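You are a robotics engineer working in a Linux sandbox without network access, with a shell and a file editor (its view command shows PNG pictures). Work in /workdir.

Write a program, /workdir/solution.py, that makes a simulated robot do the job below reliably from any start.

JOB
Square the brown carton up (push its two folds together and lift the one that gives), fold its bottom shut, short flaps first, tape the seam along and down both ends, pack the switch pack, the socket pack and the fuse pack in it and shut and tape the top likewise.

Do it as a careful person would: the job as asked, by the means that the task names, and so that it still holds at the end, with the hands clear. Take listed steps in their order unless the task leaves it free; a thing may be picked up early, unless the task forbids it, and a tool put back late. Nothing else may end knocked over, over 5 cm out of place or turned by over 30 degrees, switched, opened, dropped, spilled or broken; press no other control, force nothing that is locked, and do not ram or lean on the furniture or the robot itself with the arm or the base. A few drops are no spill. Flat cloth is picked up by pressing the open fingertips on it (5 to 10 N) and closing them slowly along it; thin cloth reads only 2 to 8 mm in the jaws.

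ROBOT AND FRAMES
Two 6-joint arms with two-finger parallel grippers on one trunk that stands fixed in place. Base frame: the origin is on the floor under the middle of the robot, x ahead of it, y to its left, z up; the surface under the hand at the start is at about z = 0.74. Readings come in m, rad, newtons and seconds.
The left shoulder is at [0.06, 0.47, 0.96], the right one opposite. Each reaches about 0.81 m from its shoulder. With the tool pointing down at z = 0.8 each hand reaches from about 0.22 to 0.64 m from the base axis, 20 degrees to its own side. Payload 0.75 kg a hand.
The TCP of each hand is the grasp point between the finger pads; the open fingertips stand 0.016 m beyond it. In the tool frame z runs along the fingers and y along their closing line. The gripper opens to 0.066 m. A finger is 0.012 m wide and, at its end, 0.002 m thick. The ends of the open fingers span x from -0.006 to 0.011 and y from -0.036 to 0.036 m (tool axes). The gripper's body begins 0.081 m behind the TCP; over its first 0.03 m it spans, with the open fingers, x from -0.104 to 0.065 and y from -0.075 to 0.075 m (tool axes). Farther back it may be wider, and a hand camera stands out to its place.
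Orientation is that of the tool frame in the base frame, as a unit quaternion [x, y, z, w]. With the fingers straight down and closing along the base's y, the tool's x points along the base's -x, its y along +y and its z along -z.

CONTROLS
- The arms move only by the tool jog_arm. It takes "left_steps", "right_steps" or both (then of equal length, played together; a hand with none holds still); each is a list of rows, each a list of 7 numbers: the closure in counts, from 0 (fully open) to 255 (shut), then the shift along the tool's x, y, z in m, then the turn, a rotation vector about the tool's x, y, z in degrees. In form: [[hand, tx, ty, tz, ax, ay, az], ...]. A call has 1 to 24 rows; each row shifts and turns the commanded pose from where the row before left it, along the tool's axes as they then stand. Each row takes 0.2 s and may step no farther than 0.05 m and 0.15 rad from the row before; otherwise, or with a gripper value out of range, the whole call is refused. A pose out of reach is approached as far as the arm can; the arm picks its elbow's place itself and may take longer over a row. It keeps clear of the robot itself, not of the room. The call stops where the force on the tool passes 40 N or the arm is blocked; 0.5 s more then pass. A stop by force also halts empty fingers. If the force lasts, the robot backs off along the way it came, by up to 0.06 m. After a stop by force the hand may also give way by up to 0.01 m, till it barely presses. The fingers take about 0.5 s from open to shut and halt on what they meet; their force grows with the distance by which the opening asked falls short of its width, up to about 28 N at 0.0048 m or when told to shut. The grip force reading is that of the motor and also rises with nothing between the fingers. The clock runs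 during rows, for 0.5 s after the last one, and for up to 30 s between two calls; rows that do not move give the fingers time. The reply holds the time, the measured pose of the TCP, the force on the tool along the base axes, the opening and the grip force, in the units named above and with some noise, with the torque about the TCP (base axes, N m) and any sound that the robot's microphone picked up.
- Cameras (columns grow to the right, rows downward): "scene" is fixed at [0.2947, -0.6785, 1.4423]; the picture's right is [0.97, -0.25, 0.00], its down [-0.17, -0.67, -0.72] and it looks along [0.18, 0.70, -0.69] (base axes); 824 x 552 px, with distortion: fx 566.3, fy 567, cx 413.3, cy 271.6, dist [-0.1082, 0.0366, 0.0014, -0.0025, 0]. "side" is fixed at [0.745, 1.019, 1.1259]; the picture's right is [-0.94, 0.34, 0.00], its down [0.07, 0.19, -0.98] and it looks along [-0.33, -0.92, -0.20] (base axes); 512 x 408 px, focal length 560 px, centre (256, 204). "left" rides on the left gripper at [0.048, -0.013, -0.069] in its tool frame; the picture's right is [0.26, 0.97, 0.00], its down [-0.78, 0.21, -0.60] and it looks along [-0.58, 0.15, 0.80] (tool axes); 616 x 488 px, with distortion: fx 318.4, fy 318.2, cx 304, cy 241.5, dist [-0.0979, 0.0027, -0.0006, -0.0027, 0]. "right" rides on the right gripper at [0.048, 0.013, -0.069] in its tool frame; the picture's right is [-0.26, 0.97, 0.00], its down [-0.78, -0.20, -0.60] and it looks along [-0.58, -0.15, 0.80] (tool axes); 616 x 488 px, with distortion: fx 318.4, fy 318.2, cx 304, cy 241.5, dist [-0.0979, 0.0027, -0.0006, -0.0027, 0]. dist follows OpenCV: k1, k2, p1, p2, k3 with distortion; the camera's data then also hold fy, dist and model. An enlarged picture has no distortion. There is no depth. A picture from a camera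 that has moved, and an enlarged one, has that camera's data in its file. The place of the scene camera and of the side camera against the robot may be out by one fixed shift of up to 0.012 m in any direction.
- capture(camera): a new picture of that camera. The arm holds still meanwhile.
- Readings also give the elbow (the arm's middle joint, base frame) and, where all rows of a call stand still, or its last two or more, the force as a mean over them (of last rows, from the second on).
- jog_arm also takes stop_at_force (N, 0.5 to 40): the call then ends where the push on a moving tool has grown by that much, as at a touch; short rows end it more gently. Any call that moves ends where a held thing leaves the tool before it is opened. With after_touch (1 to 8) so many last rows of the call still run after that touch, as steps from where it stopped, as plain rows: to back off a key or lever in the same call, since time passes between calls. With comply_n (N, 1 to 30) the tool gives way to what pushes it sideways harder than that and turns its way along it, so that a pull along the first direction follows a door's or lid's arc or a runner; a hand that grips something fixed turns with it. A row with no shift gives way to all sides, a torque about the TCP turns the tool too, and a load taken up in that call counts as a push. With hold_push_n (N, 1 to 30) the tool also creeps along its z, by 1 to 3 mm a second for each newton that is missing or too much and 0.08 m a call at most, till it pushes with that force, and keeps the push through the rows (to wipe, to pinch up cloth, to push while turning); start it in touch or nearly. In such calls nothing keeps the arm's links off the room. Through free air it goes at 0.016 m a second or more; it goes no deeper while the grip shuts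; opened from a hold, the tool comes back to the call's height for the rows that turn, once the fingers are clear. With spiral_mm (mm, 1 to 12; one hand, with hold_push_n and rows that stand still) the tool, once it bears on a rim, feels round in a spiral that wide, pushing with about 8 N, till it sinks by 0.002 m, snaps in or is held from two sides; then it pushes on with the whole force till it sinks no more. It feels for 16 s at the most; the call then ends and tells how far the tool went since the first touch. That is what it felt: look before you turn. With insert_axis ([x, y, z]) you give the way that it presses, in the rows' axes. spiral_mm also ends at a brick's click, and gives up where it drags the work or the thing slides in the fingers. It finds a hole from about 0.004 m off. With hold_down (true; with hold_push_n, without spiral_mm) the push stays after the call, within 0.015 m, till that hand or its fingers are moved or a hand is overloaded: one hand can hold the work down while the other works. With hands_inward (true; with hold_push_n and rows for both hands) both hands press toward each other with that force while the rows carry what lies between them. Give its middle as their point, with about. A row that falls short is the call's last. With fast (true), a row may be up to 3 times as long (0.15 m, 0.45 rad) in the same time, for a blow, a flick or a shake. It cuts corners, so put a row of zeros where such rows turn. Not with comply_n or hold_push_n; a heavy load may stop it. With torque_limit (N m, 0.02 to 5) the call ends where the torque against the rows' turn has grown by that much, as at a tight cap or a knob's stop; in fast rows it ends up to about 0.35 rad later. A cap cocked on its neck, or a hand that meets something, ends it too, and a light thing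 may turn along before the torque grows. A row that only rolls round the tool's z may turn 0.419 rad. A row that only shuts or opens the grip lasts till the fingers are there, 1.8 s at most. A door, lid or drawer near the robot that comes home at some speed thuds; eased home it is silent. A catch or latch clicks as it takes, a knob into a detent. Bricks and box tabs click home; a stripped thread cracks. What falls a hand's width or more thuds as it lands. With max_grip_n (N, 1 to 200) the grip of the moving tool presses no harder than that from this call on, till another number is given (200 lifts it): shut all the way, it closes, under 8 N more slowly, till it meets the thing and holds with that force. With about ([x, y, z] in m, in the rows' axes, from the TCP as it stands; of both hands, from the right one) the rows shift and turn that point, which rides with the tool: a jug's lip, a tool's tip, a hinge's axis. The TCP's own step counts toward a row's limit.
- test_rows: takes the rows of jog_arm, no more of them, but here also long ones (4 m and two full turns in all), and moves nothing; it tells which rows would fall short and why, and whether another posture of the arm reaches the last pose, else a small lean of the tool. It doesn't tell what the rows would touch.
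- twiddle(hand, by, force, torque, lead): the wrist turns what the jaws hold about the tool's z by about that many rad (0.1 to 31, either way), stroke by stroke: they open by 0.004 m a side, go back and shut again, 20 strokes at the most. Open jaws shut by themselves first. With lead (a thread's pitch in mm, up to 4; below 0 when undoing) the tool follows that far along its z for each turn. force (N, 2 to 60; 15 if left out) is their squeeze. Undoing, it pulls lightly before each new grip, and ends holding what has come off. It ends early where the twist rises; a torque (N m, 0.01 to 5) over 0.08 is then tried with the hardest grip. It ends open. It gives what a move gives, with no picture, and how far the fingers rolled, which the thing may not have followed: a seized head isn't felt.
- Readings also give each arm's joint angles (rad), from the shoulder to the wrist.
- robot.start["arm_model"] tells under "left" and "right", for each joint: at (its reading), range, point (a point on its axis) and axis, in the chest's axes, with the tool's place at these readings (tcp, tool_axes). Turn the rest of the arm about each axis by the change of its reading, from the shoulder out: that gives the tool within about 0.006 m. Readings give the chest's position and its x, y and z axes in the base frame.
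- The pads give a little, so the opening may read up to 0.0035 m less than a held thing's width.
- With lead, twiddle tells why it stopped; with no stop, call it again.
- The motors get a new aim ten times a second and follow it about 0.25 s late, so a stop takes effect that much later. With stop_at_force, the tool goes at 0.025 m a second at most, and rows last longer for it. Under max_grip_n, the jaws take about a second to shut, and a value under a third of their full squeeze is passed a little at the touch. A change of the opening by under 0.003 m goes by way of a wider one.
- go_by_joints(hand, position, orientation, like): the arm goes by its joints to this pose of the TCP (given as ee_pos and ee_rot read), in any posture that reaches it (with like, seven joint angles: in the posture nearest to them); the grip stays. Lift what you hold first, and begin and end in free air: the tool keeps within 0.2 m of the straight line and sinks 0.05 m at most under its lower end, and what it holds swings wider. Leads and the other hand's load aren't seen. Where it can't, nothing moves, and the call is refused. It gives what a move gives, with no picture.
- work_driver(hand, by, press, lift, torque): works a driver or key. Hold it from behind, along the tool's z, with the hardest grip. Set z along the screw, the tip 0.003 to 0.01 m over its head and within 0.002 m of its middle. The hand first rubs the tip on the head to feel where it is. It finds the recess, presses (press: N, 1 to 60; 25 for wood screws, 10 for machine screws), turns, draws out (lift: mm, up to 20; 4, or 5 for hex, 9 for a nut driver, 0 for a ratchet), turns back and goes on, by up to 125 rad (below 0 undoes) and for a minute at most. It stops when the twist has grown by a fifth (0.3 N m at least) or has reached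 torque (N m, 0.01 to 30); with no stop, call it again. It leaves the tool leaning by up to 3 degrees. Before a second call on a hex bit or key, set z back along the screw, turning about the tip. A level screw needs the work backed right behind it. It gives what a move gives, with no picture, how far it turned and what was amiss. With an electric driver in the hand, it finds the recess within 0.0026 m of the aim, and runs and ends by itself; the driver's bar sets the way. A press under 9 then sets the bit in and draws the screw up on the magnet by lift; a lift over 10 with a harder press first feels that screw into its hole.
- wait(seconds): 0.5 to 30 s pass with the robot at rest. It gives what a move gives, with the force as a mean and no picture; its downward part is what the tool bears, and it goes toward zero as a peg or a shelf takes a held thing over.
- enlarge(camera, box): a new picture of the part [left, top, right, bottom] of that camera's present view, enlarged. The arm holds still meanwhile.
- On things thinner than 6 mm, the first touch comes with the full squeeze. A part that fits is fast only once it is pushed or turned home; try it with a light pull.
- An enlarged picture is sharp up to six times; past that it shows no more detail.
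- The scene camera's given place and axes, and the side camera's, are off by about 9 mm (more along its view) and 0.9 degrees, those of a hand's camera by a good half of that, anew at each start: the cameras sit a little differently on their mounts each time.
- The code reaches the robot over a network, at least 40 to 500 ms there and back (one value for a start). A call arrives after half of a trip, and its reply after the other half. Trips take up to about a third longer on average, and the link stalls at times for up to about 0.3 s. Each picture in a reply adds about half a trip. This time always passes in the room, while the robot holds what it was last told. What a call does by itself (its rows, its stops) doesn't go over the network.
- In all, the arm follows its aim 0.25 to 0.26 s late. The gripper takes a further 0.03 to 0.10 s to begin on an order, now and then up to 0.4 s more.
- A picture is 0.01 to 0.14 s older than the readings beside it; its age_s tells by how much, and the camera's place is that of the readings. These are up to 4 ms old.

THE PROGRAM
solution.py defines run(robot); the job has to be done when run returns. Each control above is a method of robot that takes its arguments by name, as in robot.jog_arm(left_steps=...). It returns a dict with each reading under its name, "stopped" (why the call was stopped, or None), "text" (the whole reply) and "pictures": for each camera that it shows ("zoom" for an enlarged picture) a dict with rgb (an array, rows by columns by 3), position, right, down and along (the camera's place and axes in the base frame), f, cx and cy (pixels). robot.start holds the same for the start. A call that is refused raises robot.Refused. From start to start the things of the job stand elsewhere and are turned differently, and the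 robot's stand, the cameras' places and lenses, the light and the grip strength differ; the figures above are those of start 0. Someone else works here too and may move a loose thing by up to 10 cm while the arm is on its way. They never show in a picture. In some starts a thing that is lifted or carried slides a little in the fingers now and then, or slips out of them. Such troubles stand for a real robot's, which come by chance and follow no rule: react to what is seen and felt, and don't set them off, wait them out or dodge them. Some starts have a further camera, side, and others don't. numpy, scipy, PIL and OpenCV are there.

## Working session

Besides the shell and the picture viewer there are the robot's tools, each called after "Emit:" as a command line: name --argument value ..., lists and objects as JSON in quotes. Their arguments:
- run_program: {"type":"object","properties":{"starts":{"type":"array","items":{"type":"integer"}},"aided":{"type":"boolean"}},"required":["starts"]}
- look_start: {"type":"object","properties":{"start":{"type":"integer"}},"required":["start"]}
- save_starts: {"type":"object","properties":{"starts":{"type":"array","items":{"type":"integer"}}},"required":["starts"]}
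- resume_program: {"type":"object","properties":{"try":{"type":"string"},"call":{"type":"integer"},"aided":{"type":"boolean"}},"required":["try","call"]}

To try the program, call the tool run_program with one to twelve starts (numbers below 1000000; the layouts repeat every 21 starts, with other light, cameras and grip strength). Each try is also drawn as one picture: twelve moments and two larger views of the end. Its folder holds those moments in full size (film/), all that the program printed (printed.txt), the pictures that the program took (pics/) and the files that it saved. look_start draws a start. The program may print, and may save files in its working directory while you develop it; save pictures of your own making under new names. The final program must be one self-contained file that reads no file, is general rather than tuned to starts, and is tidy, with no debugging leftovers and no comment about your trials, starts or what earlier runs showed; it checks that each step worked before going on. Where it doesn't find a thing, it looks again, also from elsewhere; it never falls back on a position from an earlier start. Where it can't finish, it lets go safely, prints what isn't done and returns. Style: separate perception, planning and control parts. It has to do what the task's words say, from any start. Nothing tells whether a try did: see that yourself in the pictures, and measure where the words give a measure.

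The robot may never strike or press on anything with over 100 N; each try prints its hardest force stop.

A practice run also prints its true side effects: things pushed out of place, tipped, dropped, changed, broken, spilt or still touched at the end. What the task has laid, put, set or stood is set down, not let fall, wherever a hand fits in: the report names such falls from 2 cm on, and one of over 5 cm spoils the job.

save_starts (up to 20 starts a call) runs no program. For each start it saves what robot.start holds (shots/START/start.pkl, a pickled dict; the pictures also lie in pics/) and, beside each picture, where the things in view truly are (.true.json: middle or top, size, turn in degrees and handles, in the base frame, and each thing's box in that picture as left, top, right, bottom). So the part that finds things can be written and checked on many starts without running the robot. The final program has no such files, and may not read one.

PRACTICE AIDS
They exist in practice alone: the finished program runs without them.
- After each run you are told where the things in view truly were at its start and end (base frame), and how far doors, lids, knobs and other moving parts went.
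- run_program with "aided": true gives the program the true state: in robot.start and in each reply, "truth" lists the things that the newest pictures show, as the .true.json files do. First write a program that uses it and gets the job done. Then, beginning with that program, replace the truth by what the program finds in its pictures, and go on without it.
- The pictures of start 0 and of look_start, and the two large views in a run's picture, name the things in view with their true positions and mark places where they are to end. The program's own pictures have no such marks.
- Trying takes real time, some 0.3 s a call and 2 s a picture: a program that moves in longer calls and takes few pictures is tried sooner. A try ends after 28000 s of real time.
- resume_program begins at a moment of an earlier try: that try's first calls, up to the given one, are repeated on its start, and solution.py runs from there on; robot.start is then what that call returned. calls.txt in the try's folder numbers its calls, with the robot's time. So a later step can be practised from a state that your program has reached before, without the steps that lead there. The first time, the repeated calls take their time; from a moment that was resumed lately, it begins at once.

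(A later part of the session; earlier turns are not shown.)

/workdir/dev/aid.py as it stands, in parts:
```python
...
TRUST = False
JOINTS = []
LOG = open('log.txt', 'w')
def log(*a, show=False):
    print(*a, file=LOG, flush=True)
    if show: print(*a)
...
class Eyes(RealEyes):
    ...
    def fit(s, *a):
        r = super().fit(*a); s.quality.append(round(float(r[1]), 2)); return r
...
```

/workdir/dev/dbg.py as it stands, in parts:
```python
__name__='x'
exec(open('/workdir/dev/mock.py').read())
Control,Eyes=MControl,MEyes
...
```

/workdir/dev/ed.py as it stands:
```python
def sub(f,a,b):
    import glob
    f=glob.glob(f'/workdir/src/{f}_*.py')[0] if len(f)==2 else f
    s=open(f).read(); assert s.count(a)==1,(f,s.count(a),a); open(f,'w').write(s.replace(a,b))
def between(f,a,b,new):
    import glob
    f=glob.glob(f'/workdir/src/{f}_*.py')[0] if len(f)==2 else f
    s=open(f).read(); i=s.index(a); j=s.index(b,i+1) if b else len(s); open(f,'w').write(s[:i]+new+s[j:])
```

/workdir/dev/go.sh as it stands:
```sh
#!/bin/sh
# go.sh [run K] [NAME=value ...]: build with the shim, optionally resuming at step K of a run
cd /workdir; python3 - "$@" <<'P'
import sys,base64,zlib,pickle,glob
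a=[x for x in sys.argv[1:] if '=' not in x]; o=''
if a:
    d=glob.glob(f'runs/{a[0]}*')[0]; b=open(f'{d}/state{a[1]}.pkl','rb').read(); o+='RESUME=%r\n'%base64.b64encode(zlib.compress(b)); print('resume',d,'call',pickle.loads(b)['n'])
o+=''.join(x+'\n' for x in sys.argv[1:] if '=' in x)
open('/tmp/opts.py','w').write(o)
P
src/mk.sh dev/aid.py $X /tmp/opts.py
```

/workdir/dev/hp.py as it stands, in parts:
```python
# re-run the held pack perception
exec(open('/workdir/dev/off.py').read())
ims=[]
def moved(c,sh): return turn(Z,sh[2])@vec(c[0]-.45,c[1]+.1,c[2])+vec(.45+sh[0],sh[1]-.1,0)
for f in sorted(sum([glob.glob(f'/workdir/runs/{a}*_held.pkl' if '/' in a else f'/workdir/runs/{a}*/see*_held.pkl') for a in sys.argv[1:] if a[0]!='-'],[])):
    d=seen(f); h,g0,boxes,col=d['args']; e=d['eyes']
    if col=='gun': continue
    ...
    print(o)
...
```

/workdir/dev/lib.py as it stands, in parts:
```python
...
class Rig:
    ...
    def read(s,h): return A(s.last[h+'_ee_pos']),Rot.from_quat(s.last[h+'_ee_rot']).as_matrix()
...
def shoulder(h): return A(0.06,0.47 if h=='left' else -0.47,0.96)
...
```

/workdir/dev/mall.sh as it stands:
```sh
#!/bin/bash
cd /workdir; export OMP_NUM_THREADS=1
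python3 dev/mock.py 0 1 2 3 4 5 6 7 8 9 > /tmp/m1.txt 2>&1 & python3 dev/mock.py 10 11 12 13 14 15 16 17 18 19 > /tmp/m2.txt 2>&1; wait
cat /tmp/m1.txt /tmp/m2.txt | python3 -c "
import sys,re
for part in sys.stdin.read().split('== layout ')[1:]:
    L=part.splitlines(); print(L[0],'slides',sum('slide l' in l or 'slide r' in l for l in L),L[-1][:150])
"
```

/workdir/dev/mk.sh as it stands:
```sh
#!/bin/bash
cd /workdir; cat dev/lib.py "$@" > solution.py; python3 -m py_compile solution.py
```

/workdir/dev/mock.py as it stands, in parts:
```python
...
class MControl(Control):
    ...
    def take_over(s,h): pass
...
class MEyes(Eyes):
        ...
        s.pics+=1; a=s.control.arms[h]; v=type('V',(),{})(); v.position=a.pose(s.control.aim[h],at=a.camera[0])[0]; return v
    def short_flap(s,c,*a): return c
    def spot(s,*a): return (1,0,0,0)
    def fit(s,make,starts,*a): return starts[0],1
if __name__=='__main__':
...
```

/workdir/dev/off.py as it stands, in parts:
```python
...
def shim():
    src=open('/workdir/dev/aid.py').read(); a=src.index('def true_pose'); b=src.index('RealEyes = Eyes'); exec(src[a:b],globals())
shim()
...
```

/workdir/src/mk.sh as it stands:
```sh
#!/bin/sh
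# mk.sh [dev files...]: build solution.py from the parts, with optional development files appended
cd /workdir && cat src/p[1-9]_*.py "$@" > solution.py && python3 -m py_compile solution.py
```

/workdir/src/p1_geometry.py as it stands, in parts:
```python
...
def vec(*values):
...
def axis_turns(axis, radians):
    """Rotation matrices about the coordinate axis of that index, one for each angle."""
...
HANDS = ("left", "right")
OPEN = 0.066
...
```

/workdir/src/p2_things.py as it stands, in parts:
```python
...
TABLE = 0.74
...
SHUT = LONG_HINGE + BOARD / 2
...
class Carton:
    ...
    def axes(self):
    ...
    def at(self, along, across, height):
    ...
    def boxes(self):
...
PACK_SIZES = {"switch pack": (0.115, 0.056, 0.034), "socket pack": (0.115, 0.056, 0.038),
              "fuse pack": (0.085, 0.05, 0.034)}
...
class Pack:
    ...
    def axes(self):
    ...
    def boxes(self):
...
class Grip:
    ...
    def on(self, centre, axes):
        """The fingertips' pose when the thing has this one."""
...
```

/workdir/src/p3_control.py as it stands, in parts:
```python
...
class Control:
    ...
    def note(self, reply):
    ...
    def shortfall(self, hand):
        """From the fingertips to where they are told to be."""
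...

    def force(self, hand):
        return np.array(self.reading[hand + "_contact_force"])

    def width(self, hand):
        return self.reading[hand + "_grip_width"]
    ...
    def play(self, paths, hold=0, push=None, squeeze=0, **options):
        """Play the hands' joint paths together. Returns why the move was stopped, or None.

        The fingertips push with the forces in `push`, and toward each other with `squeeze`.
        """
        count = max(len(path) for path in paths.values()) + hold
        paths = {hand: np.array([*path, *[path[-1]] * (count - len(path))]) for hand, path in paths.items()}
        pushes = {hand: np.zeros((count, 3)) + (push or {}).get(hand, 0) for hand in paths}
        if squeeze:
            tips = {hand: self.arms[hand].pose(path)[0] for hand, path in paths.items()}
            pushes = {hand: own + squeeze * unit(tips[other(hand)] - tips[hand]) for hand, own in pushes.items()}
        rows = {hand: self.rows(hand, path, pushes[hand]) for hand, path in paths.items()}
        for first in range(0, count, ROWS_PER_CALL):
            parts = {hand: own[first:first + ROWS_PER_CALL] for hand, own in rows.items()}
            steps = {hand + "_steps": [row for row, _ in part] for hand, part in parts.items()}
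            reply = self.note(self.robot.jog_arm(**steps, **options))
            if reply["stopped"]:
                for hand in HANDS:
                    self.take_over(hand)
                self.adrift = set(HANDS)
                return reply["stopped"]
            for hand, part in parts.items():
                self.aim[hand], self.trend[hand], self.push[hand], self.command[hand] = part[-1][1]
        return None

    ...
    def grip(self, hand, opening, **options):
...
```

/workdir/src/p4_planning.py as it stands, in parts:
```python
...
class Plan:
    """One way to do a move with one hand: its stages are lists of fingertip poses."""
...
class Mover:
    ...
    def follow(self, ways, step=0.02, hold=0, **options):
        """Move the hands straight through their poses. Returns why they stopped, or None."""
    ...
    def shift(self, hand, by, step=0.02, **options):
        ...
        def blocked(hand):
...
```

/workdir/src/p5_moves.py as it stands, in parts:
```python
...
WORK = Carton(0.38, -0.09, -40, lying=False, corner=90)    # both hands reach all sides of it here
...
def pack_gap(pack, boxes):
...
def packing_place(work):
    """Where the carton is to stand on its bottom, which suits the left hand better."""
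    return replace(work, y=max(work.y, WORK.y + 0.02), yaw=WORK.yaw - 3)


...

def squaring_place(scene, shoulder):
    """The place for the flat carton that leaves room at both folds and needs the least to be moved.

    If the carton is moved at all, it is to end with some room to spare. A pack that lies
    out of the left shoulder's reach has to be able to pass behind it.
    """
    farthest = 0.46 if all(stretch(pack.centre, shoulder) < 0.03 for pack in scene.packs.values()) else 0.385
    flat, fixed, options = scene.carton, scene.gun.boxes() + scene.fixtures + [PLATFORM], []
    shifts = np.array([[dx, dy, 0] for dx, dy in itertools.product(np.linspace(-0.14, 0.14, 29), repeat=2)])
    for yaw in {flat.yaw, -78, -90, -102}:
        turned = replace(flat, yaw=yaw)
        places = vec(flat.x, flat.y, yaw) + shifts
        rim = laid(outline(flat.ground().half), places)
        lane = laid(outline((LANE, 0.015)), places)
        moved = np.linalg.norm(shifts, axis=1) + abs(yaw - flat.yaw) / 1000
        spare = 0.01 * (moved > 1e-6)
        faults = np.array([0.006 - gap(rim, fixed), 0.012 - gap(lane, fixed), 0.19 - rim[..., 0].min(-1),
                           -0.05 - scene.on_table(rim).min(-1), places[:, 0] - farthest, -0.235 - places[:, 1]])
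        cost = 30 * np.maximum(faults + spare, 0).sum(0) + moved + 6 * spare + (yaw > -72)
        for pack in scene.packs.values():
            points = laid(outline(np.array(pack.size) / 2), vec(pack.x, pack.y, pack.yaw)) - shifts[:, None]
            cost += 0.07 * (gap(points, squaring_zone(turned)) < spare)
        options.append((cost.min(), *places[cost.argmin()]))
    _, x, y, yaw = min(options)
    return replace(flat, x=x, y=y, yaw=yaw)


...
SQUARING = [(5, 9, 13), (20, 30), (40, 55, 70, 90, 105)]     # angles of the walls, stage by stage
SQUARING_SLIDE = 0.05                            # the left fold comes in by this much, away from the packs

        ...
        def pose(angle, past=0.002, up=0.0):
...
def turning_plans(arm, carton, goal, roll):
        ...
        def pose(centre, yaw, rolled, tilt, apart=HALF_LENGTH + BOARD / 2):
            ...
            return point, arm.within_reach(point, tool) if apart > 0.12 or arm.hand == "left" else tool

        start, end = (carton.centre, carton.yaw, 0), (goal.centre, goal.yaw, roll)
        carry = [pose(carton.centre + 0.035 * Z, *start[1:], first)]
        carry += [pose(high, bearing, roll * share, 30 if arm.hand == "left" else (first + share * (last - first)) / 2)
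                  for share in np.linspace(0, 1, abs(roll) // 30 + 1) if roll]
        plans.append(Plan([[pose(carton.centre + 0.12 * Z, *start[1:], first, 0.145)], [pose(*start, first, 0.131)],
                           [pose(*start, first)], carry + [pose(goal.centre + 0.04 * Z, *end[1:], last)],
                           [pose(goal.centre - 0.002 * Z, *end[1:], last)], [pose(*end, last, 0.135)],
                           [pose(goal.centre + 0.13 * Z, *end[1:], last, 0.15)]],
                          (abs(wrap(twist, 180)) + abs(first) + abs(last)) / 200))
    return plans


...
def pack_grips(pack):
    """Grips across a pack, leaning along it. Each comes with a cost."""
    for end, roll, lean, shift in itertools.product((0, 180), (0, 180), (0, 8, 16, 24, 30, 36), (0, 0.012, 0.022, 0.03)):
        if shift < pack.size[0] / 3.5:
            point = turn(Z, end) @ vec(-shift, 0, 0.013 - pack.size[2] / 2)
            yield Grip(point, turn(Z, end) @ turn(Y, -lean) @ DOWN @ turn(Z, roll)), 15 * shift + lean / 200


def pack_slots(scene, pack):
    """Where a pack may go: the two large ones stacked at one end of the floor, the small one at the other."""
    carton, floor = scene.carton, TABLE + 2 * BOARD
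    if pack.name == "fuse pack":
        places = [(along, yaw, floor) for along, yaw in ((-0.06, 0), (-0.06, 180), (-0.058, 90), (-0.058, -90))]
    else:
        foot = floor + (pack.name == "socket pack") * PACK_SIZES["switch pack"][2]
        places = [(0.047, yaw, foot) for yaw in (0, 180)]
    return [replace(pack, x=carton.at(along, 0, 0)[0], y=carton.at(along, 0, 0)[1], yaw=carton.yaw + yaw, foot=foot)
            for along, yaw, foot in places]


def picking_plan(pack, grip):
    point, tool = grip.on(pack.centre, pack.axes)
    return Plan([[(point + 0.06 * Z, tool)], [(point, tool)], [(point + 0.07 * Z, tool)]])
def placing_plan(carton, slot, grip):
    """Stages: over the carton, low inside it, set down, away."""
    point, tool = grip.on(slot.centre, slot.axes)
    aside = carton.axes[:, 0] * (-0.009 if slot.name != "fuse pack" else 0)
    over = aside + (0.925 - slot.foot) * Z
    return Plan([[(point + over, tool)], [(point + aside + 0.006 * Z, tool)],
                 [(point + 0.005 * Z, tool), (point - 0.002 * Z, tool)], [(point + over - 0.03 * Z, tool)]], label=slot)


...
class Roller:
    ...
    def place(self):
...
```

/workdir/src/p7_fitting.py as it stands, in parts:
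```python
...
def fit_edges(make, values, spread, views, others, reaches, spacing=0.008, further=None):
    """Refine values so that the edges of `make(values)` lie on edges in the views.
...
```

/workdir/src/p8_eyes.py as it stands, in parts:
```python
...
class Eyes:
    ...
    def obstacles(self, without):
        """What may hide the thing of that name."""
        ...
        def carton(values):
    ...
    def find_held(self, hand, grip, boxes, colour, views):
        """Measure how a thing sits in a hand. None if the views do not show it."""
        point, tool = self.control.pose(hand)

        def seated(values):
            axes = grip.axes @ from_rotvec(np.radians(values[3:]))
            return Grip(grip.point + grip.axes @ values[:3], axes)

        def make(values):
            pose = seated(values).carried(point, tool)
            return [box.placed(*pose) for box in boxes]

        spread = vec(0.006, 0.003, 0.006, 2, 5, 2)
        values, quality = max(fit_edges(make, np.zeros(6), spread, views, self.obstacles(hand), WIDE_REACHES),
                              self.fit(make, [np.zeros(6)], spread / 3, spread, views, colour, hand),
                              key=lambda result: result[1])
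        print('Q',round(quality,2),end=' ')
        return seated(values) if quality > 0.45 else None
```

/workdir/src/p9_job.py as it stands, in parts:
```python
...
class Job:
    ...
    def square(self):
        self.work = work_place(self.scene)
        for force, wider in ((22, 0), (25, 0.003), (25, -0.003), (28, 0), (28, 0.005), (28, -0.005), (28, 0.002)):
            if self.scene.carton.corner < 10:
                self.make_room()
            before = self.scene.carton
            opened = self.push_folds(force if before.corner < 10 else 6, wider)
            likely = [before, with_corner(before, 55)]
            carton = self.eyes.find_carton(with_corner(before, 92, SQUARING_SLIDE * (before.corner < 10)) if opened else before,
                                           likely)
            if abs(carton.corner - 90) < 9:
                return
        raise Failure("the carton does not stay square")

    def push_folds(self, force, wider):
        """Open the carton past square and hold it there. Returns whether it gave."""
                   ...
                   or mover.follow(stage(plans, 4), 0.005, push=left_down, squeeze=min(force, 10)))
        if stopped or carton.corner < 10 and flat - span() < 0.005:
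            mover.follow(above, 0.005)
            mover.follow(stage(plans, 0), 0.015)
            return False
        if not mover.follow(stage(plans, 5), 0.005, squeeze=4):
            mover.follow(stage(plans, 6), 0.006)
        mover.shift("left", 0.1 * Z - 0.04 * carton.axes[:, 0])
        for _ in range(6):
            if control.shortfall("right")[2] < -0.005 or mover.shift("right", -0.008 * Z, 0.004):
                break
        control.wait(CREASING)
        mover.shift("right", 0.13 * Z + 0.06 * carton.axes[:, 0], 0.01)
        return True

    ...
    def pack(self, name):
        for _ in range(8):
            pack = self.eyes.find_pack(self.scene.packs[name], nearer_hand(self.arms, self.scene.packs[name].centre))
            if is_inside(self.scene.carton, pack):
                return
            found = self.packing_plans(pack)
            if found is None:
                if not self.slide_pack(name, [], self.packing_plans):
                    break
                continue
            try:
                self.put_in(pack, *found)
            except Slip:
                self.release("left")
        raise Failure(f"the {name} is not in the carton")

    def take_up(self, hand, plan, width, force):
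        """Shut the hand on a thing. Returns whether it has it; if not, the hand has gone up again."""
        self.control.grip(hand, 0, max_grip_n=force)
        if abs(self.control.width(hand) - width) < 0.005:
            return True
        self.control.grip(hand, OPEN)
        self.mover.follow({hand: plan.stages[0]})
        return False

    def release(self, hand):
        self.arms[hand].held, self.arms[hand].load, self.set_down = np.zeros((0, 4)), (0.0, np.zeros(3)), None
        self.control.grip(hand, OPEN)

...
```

```bash
cd /workdir && export OMP_NUM_THREADS=1 && cat > /tmp/e.py <<'E'
exec(open('/workdir/dev/ed.py').read())
sub('p8','''        values, quality = max(fit_edges(make, np.zeros(6), spread, views, self.obstacles(hand), WIDE_REACHES),
                              self.fit(make, [np.zeros(6)], spread / 3, spread, views, colour, hand),
                              key=lambda result: result[1])
        print('Q',round(quality,2),end=' ')
        return seated(values) if quality > 0.45 else None''','''        values, quality = fit_edges(make, np.zeros(6), spread, views, others, WIDE_REACHES)
        if quality < 0.85:
            shifted = [fit_edges(make, sign * start, spread, views, others, WIDE_REACHES)
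                       for start in np.diag(2.5 * spread)[::2] for sign in (1, -1)]
            shifted.append(self.fit(make, [np.zeros(6)], spread / 3, spread, views, colour, hand))
            values, quality = max([(values, quality + 0.05), *shifted], key=lambda result: result[1])
        return seated(values) if quality > 0.5 else None''')
sub('p8',"        spread = vec(0.006, 0.003, 0.006, 2, 5, 2)\n","        spread, others = vec(0.006, 0.003, 0.006, 2, 5, 2), self.obstacles(hand)\n")
# control
sub('p3','''    def force(self, hand):
        return np.array(self.reading[hand + "_contact_force"])

''','')
sub('p3','''            reply = self.note(self.robot.jog_arm(**steps, **options))
            if reply["stopped"]:
                for hand in HANDS:
                    self.take_over(hand)
                self.adrift = set(HANDS)
                return reply["stopped"]
            for hand, part in parts.items():
                self.aim[hand], self.trend[hand], self.push[hand], self.command[hand] = part[-1][1]
''','''            stopped = self.note(self.robot.jog_arm(**steps, **options))["stopped"]
            for hand, part in parts.items():
                self.aim[hand], self.trend[hand], self.push[hand], self.command[hand] = part[-1][1]
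            if stopped or any(np.linalg.norm(self.shortfall(hand)) > 0.085 for hand in parts):
                for hand in HANDS:
                    self.take_over(hand)
                self.adrift = set(HANDS)
                return stopped or "an arm fell short"
''')
# squaring
sub('p5','''def squaring_place(scene, shoulder):''','''def strongest_squeeze(places, shoulder):
    """The force with which the arms can push along a carton's length at each place (x, y, yaw) and not count as blocked."""
    across = axis_turns(2, np.radians(places[..., 2]))[..., :2, 1]
    levers = [np.abs(((places[..., :2] - shoulder[:2] * (1, side)) * across).sum(-1)) for side in (1, -1)]
    return 10.6 / np.maximum(*levers)


def squaring_place(scene, shoulder):''')
sub('p5',"for yaw in {flat.yaw, -78, -90, -102}:","for yaw in {flat.yaw, -80, -88, -96}:")
sub('p5',"places[:, 0] - farthest, -0.235 - places[:, 1]])","places[:, 0] - farthest, -0.235 - places[:, 1],\n                           (23.5 - strongest_squeeze(places, shoulder)) / 100])")
sub('p5'," + 6 * spare + (yaw > -72)"," + 6 * spare")
sub('p9',"((22, 0), (25, 0.003), (25, -0.003), (28, 0), (28, 0.005), (28, -0.005), (28, 0.002))","((24, 0.001), (26, 0.003), (28, 0.005), (28, -0.001), (30, 0.002), (30, 0.007), (30, -0.003))")
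sub('p9','''            opened = self.push_folds(force if before.corner < 10 else 6, wider)
''','''            force = min(force, strongest_squeeze(vec(before.x, before.y, before.yaw), self.arms["left"].shoulder))
            opened = self.push_folds(force if before.corner < 10 else 6, wider)
''')
sub('p9','''        for _ in range(6):
            if control.shortfall("right")[2] < -0.005 or mover.shift("right", -0.008 * Z, 0.004):
                break
''','''        while control.pose("right")[0][2] > OVER_SQUARE and control.shortfall("right")[2] > -0.013:
            if mover.shift("right", -0.006 * Z, 0.003):
                break
''')
sub('p5','''SQUARING_SLIDE = 0.05 ''','''OVER_SQUARE = TABLE + 0.111                      # pressed down to here, the lifted fold springs back to square
SQUARING_SLIDE = 0.05 ''')
# turning
sub('p5',"[pose(*end, last, 0.135)],\n                           [pose(goal.centre + 0.13 * Z, *end[1:], last, 0.15)]]","[pose(*end, last, 0.128)],\n                           [pose(goal.centre + 0.03 * Z, *end[1:], last, 0.129),\n                            pose(goal.centre + 0.13 * Z, *end[1:], last, 0.148)]]")
sub('p5',"return replace(work, y=max(work.y, WORK.y + 0.02), yaw=WORK.yaw - 3)","return replace(work, x=WORK.x + 0.004, y=max(work.y, WORK.y + 0.022), yaw=WORK.yaw - 3)")
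# packing
sub('p5',"vec(-shift, 0, 0.013 - pack.size[2] / 2)","vec(-shift, 0, 0.017 - pack.size[2] / 2)")
sub('p5','''    if pack.name == "fuse pack":
        places = [(along, yaw, floor) for along, yaw in ((-0.06, 0), (-0.06, 180), (-0.058, 90), (-0.058, -90))]
    else:
        foot = floor + (pack.name == "socket pack") * PACK_SIZES["switch pack"][2]
        places = [(0.047, yaw, foot) for yaw in (0, 180)]
    return [replace(pack, x=carton.at(along, 0, 0)[0], y=carton.at(along, 0, 0)[1], yaw=carton.yaw + yaw, foot=foot)
            for along, yaw, foot in places]
''','''    if pack.name == "fuse pack":
        places = [(along, yaw, floor) for along, yaw in ((-0.06, 0), (-0.06, 180), (-0.066, 90), (-0.066, -90))]
    else:
        foot = floor + (pack.name == "socket pack") * PACK_SIZES["switch pack"][2]
        places = [(0.047, yaw, foot) for yaw in (0, 180)]
    slots = [replace(pack, x=carton.at(along, 0, 0)[0], y=carton.at(along, 0, 0)[1], yaw=carton.yaw + yaw, foot=foot)
             for along, yaw, foot in places]
    others = [box for own in scene.packs.values() if own.name != pack.name for box in own.boxes()]
    gaps = [min(pack_gap(slot, others), 0) for slot in slots]
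    return [slot for slot, own in zip(slots, gaps) if own > max(gaps) - 0.003]
''')
sub('p5','''    """Stages: over the carton, low inside it, set down, away."""
    point, tool = grip.on(slot.centre, slot.axes)
    aside = carton.axes[:, 0] * (-0.009 if slot.name != "fuse pack" else 0)
    over = aside + (0.925 - slot.foot) * Z
    return Plan([[(point + over, tool)], [(point + aside + 0.006 * Z, tool)],
                 [(point + 0.005 * Z, tool), (point - 0.002 * Z, tool)], [(point + over - 0.03 * Z, tool)]], label=slot)
''','''    """Stages: over the carton, low inside it, set down, away. The gripper's body has to stay above the walls."""
    point, tool = grip.on(slot.centre, slot.axes)
    aside = carton.axes[:, 0] * (-0.009 if slot.name != "fuse pack" else 0)
    over = aside + (0.925 - slot.foot) * Z
    low = max(-0.002, TABLE + 2 * SHUT + 0.016 + 0.105 * tool[2, 2] - point[2])
    near = max(0.005, low) * Z
    return Plan([[(point + over, tool)], [(point + aside + near, tool)], [(point + near, tool), (point + low * Z, tool)],
                 [(point + over - 0.03 * Z, tool)]], 40 * low, slot)
''')
sub('p9','''    def release(self, hand):''','''    def release(self, hand, opening=OPEN):''')
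sub('p9','''None
        self.control.grip(hand, OPEN)''','''None
        self.control.grip(hand, opening)''')
sub('p9','''        self.release("left")
        mover.follow({"left": place.stages[3]}''','''        self.release("left", pack.size[1] + 0.007)
        mover.follow({"left": place.stages[3]}''')
sub('/workdir/dev/aid.py',"""            log(o)
""","""            log(o)
            if name == 'jog_arm' and not r.get('stopped') and not r['text'].startswith(USUAL[0] if USUAL else '\\0'):
                log('   TEXT', r['text'][:400].replace('\\n', ' / '))
                if not USUAL: USUAL.append(r['text'][:4])
""")
sub('/workdir/dev/aid.py',"JOINTS = []\n","JOINTS = []\nUSUAL = []\n")
E
python3 /tmp/e.py; python3 dev/hp.py 06 07 | cut -c1-120; src/mk.sh; dev/mall.sh;  grep -v "^==\|^ok\|slide" /tmp/m1.txt /tmp/m2.txt | cut -d: -f2- | sed 's/[-0-9.]\+/N/g' | sort | uniq -c
```

```text
066_start16/see330 switch pack q[] lean 30 at (28 -0 -4) (-1 -0 1) (1 0 -3)
066_start16/see349 socket pack q[] lean 36 at (0 0 -6) (1 1 1) (-1 1 -0)
066_start16/see368 fuse pack q[] lean 24 at (0 0 -4) (-1 -1 0) (2 -1 0)
067_start16/see334 switch pack q[0.72] lean 30 at (22 -0 -4) (-1 -1 2) (0 -1 -1)
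067_start16/see359 socket pack q[0.33] lean 36 at (0 0 -6) (-3 -1 2) (2 -2 -1)
067_start16/see398 fuse pack q[0.74] lean 0 at (-22 0 -4) (-1 1 0) (0 1 -1)
073_start18/see267 switch pack q[0.96] lean 30 at (0 0 -4) (2 -1 4) (-1 -1 -2)
073_start18/see292 socket pack q[] lean 30 at (-22 0 -6) (1 -1 1) (0 -1 -2)
073_start18/see333 fuse pack q[] lean 0 at (12 -0 -4) (5 1 -1) (-0 2 -2)
073_start3/see361 switch pack q[] lean 30 at (0 0 -4) (1 -1 0) (-0 -1 -1)
073_start3/see389 socket pack q[0.51] lean 30 at (0 0 -6) (-1 -1 5) (-1 -1 -2)
073_start3/see429 fuse pack q[0.81] lean 8 at (0 0 -4) (0 2 6) (-1 1 -2)
073_start9/see296 switch pack q[0.9] lean 24 at (30 -0 -4) (-2 0 -0) (1 1 -1)
073_start9/see321 socket pack q[0.58] lean 30 at (0 0 -6) (-2 0 1) (1 -0 -2)
073_start9/see362 fuse pack q[0.35] lean 0 at (12 -0 -4) (-2 -1 2) (-1 -0 -1)
0 slides 2 AttributeError: 'V' object has no attribute 'project'
10 slides 3 AttributeError: 'V' object has no attribute 'project'
      2                    ~^^
      2     l room N margin N cost N r room N margin N cost N swing
      2     t=timeNtime(); f()
      2   File "/workdir/dev/mockNpy", line N, in <module>
      2   File "prog", line N, in find_held
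      2   File "prog", line N, in fit_edges
      2   File "prog", line N, in lay_tape
      2   File "prog", line N, in match_edges
      2   File "prog", line N, in tape
      2 AttributeError: 'V' object has no attribute 'project'
      2 Traceback (most recent call last):
```

```bash
cd /workdir && export OMP_NUM_THREADS=1 && cat > /tmp/e.py <<'E'
exec(open('/workdir/dev/ed.py').read())
sub('p9','''        while control.pose("right")[0][2] > OVER_SQUARE and control.shortfall("right")[2] > -0.013:
            if mover.shift("right", -0.006 * Z, 0.003):
                break
''','''        for _ in range(8):
            if (control.pose("right")[0][2] < OVER_SQUARE or control.shortfall("right")[2] < -0.013
                    or mover.shift("right", -0.006 * Z, 0.003)):
                break
''')
sub('/workdir/dev/mock.py',"    def short_flap(s,c,*a): return c\n","    def short_flap(s,c,*a): return c\n    def find_held(s,*a): return None\n")
E
python3 /tmp/e.py; src/mk.sh; dev/mall.sh;  grep -v "^==\|^ok\|slide" /tmp/m1.txt /tmp/m2.txt | cut -d: -f2- | sed 's/[-0-9.]\+/N/g' | sort | uniq -c
```

```text
0 slides 2 ok 19s calls 351 pics 50 robot 845s
1 slides 4 ok 20s calls 361 pics 52 robot 869s
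2 slides 2 ok 19s calls 348 pics 51 robot 826s
3 slides 4 ok 20s calls 360 pics 53 robot 858s
4 slides 3 ok 23s calls 356 pics 53 robot 850s
5 slides 1 ok 19s calls 344 pics 49 robot 838s
6 slides 4 ok 19s calls 361 pics 54 robot 853s
7 slides 2 ok 17s calls 344 pics 51 robot 828s
8 slides 2 ok 23s calls 354 pics 51 robot 850s
9 slides 5 ok 17s calls 371 pics 54 robot 890s
10 slides 4 ok 21s calls 361 pics 53 robot 863s
11 slides 2 ok 18s calls 350 pics 50 robot 833s
12 slides 3 ok 20s calls 355 pics 53 robot 836s
13 slides 4 ok 23s calls 363 pics 53 robot 871s
14 slides 3 ok 18s calls 356 pics 51 robot 855s
15 slides 3 ok 16s calls 354 pics 51 robot 846s
16 slides 7 ok 20s calls 379 pics 56 robot 897s
17 slides 3 ok 19s calls 350 pics 52 robot 826s
18 slides 2 ok 16s calls 345 pics 50 robot 820s
19 slides 3 ok 17s calls 358 pics 52 robot 849s
     20     l room N margin N cost N r room N margin N cost N swing
     20     l room N margin N cost N r room N margin N cost N tuck
      5     l room N margin N put_in
      2     no way right lay_back put_back
      2     r room N margin N grasp_gun
      1     r room N margin N lay_back
      9    !! held still left ['<lambda>', 'pack', 'put_in', 'follow']
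     20    !! held still right ['fold_top', 'swing', 'push_in_turn', 'follow']
```

```bash
cd /workdir && dev/go.sh TRUST=True; df -h /workdir | tail -1; du -sh runs
```

```text
/dev/vda        252G  2.2G   80G   3% /
599M	runs
```

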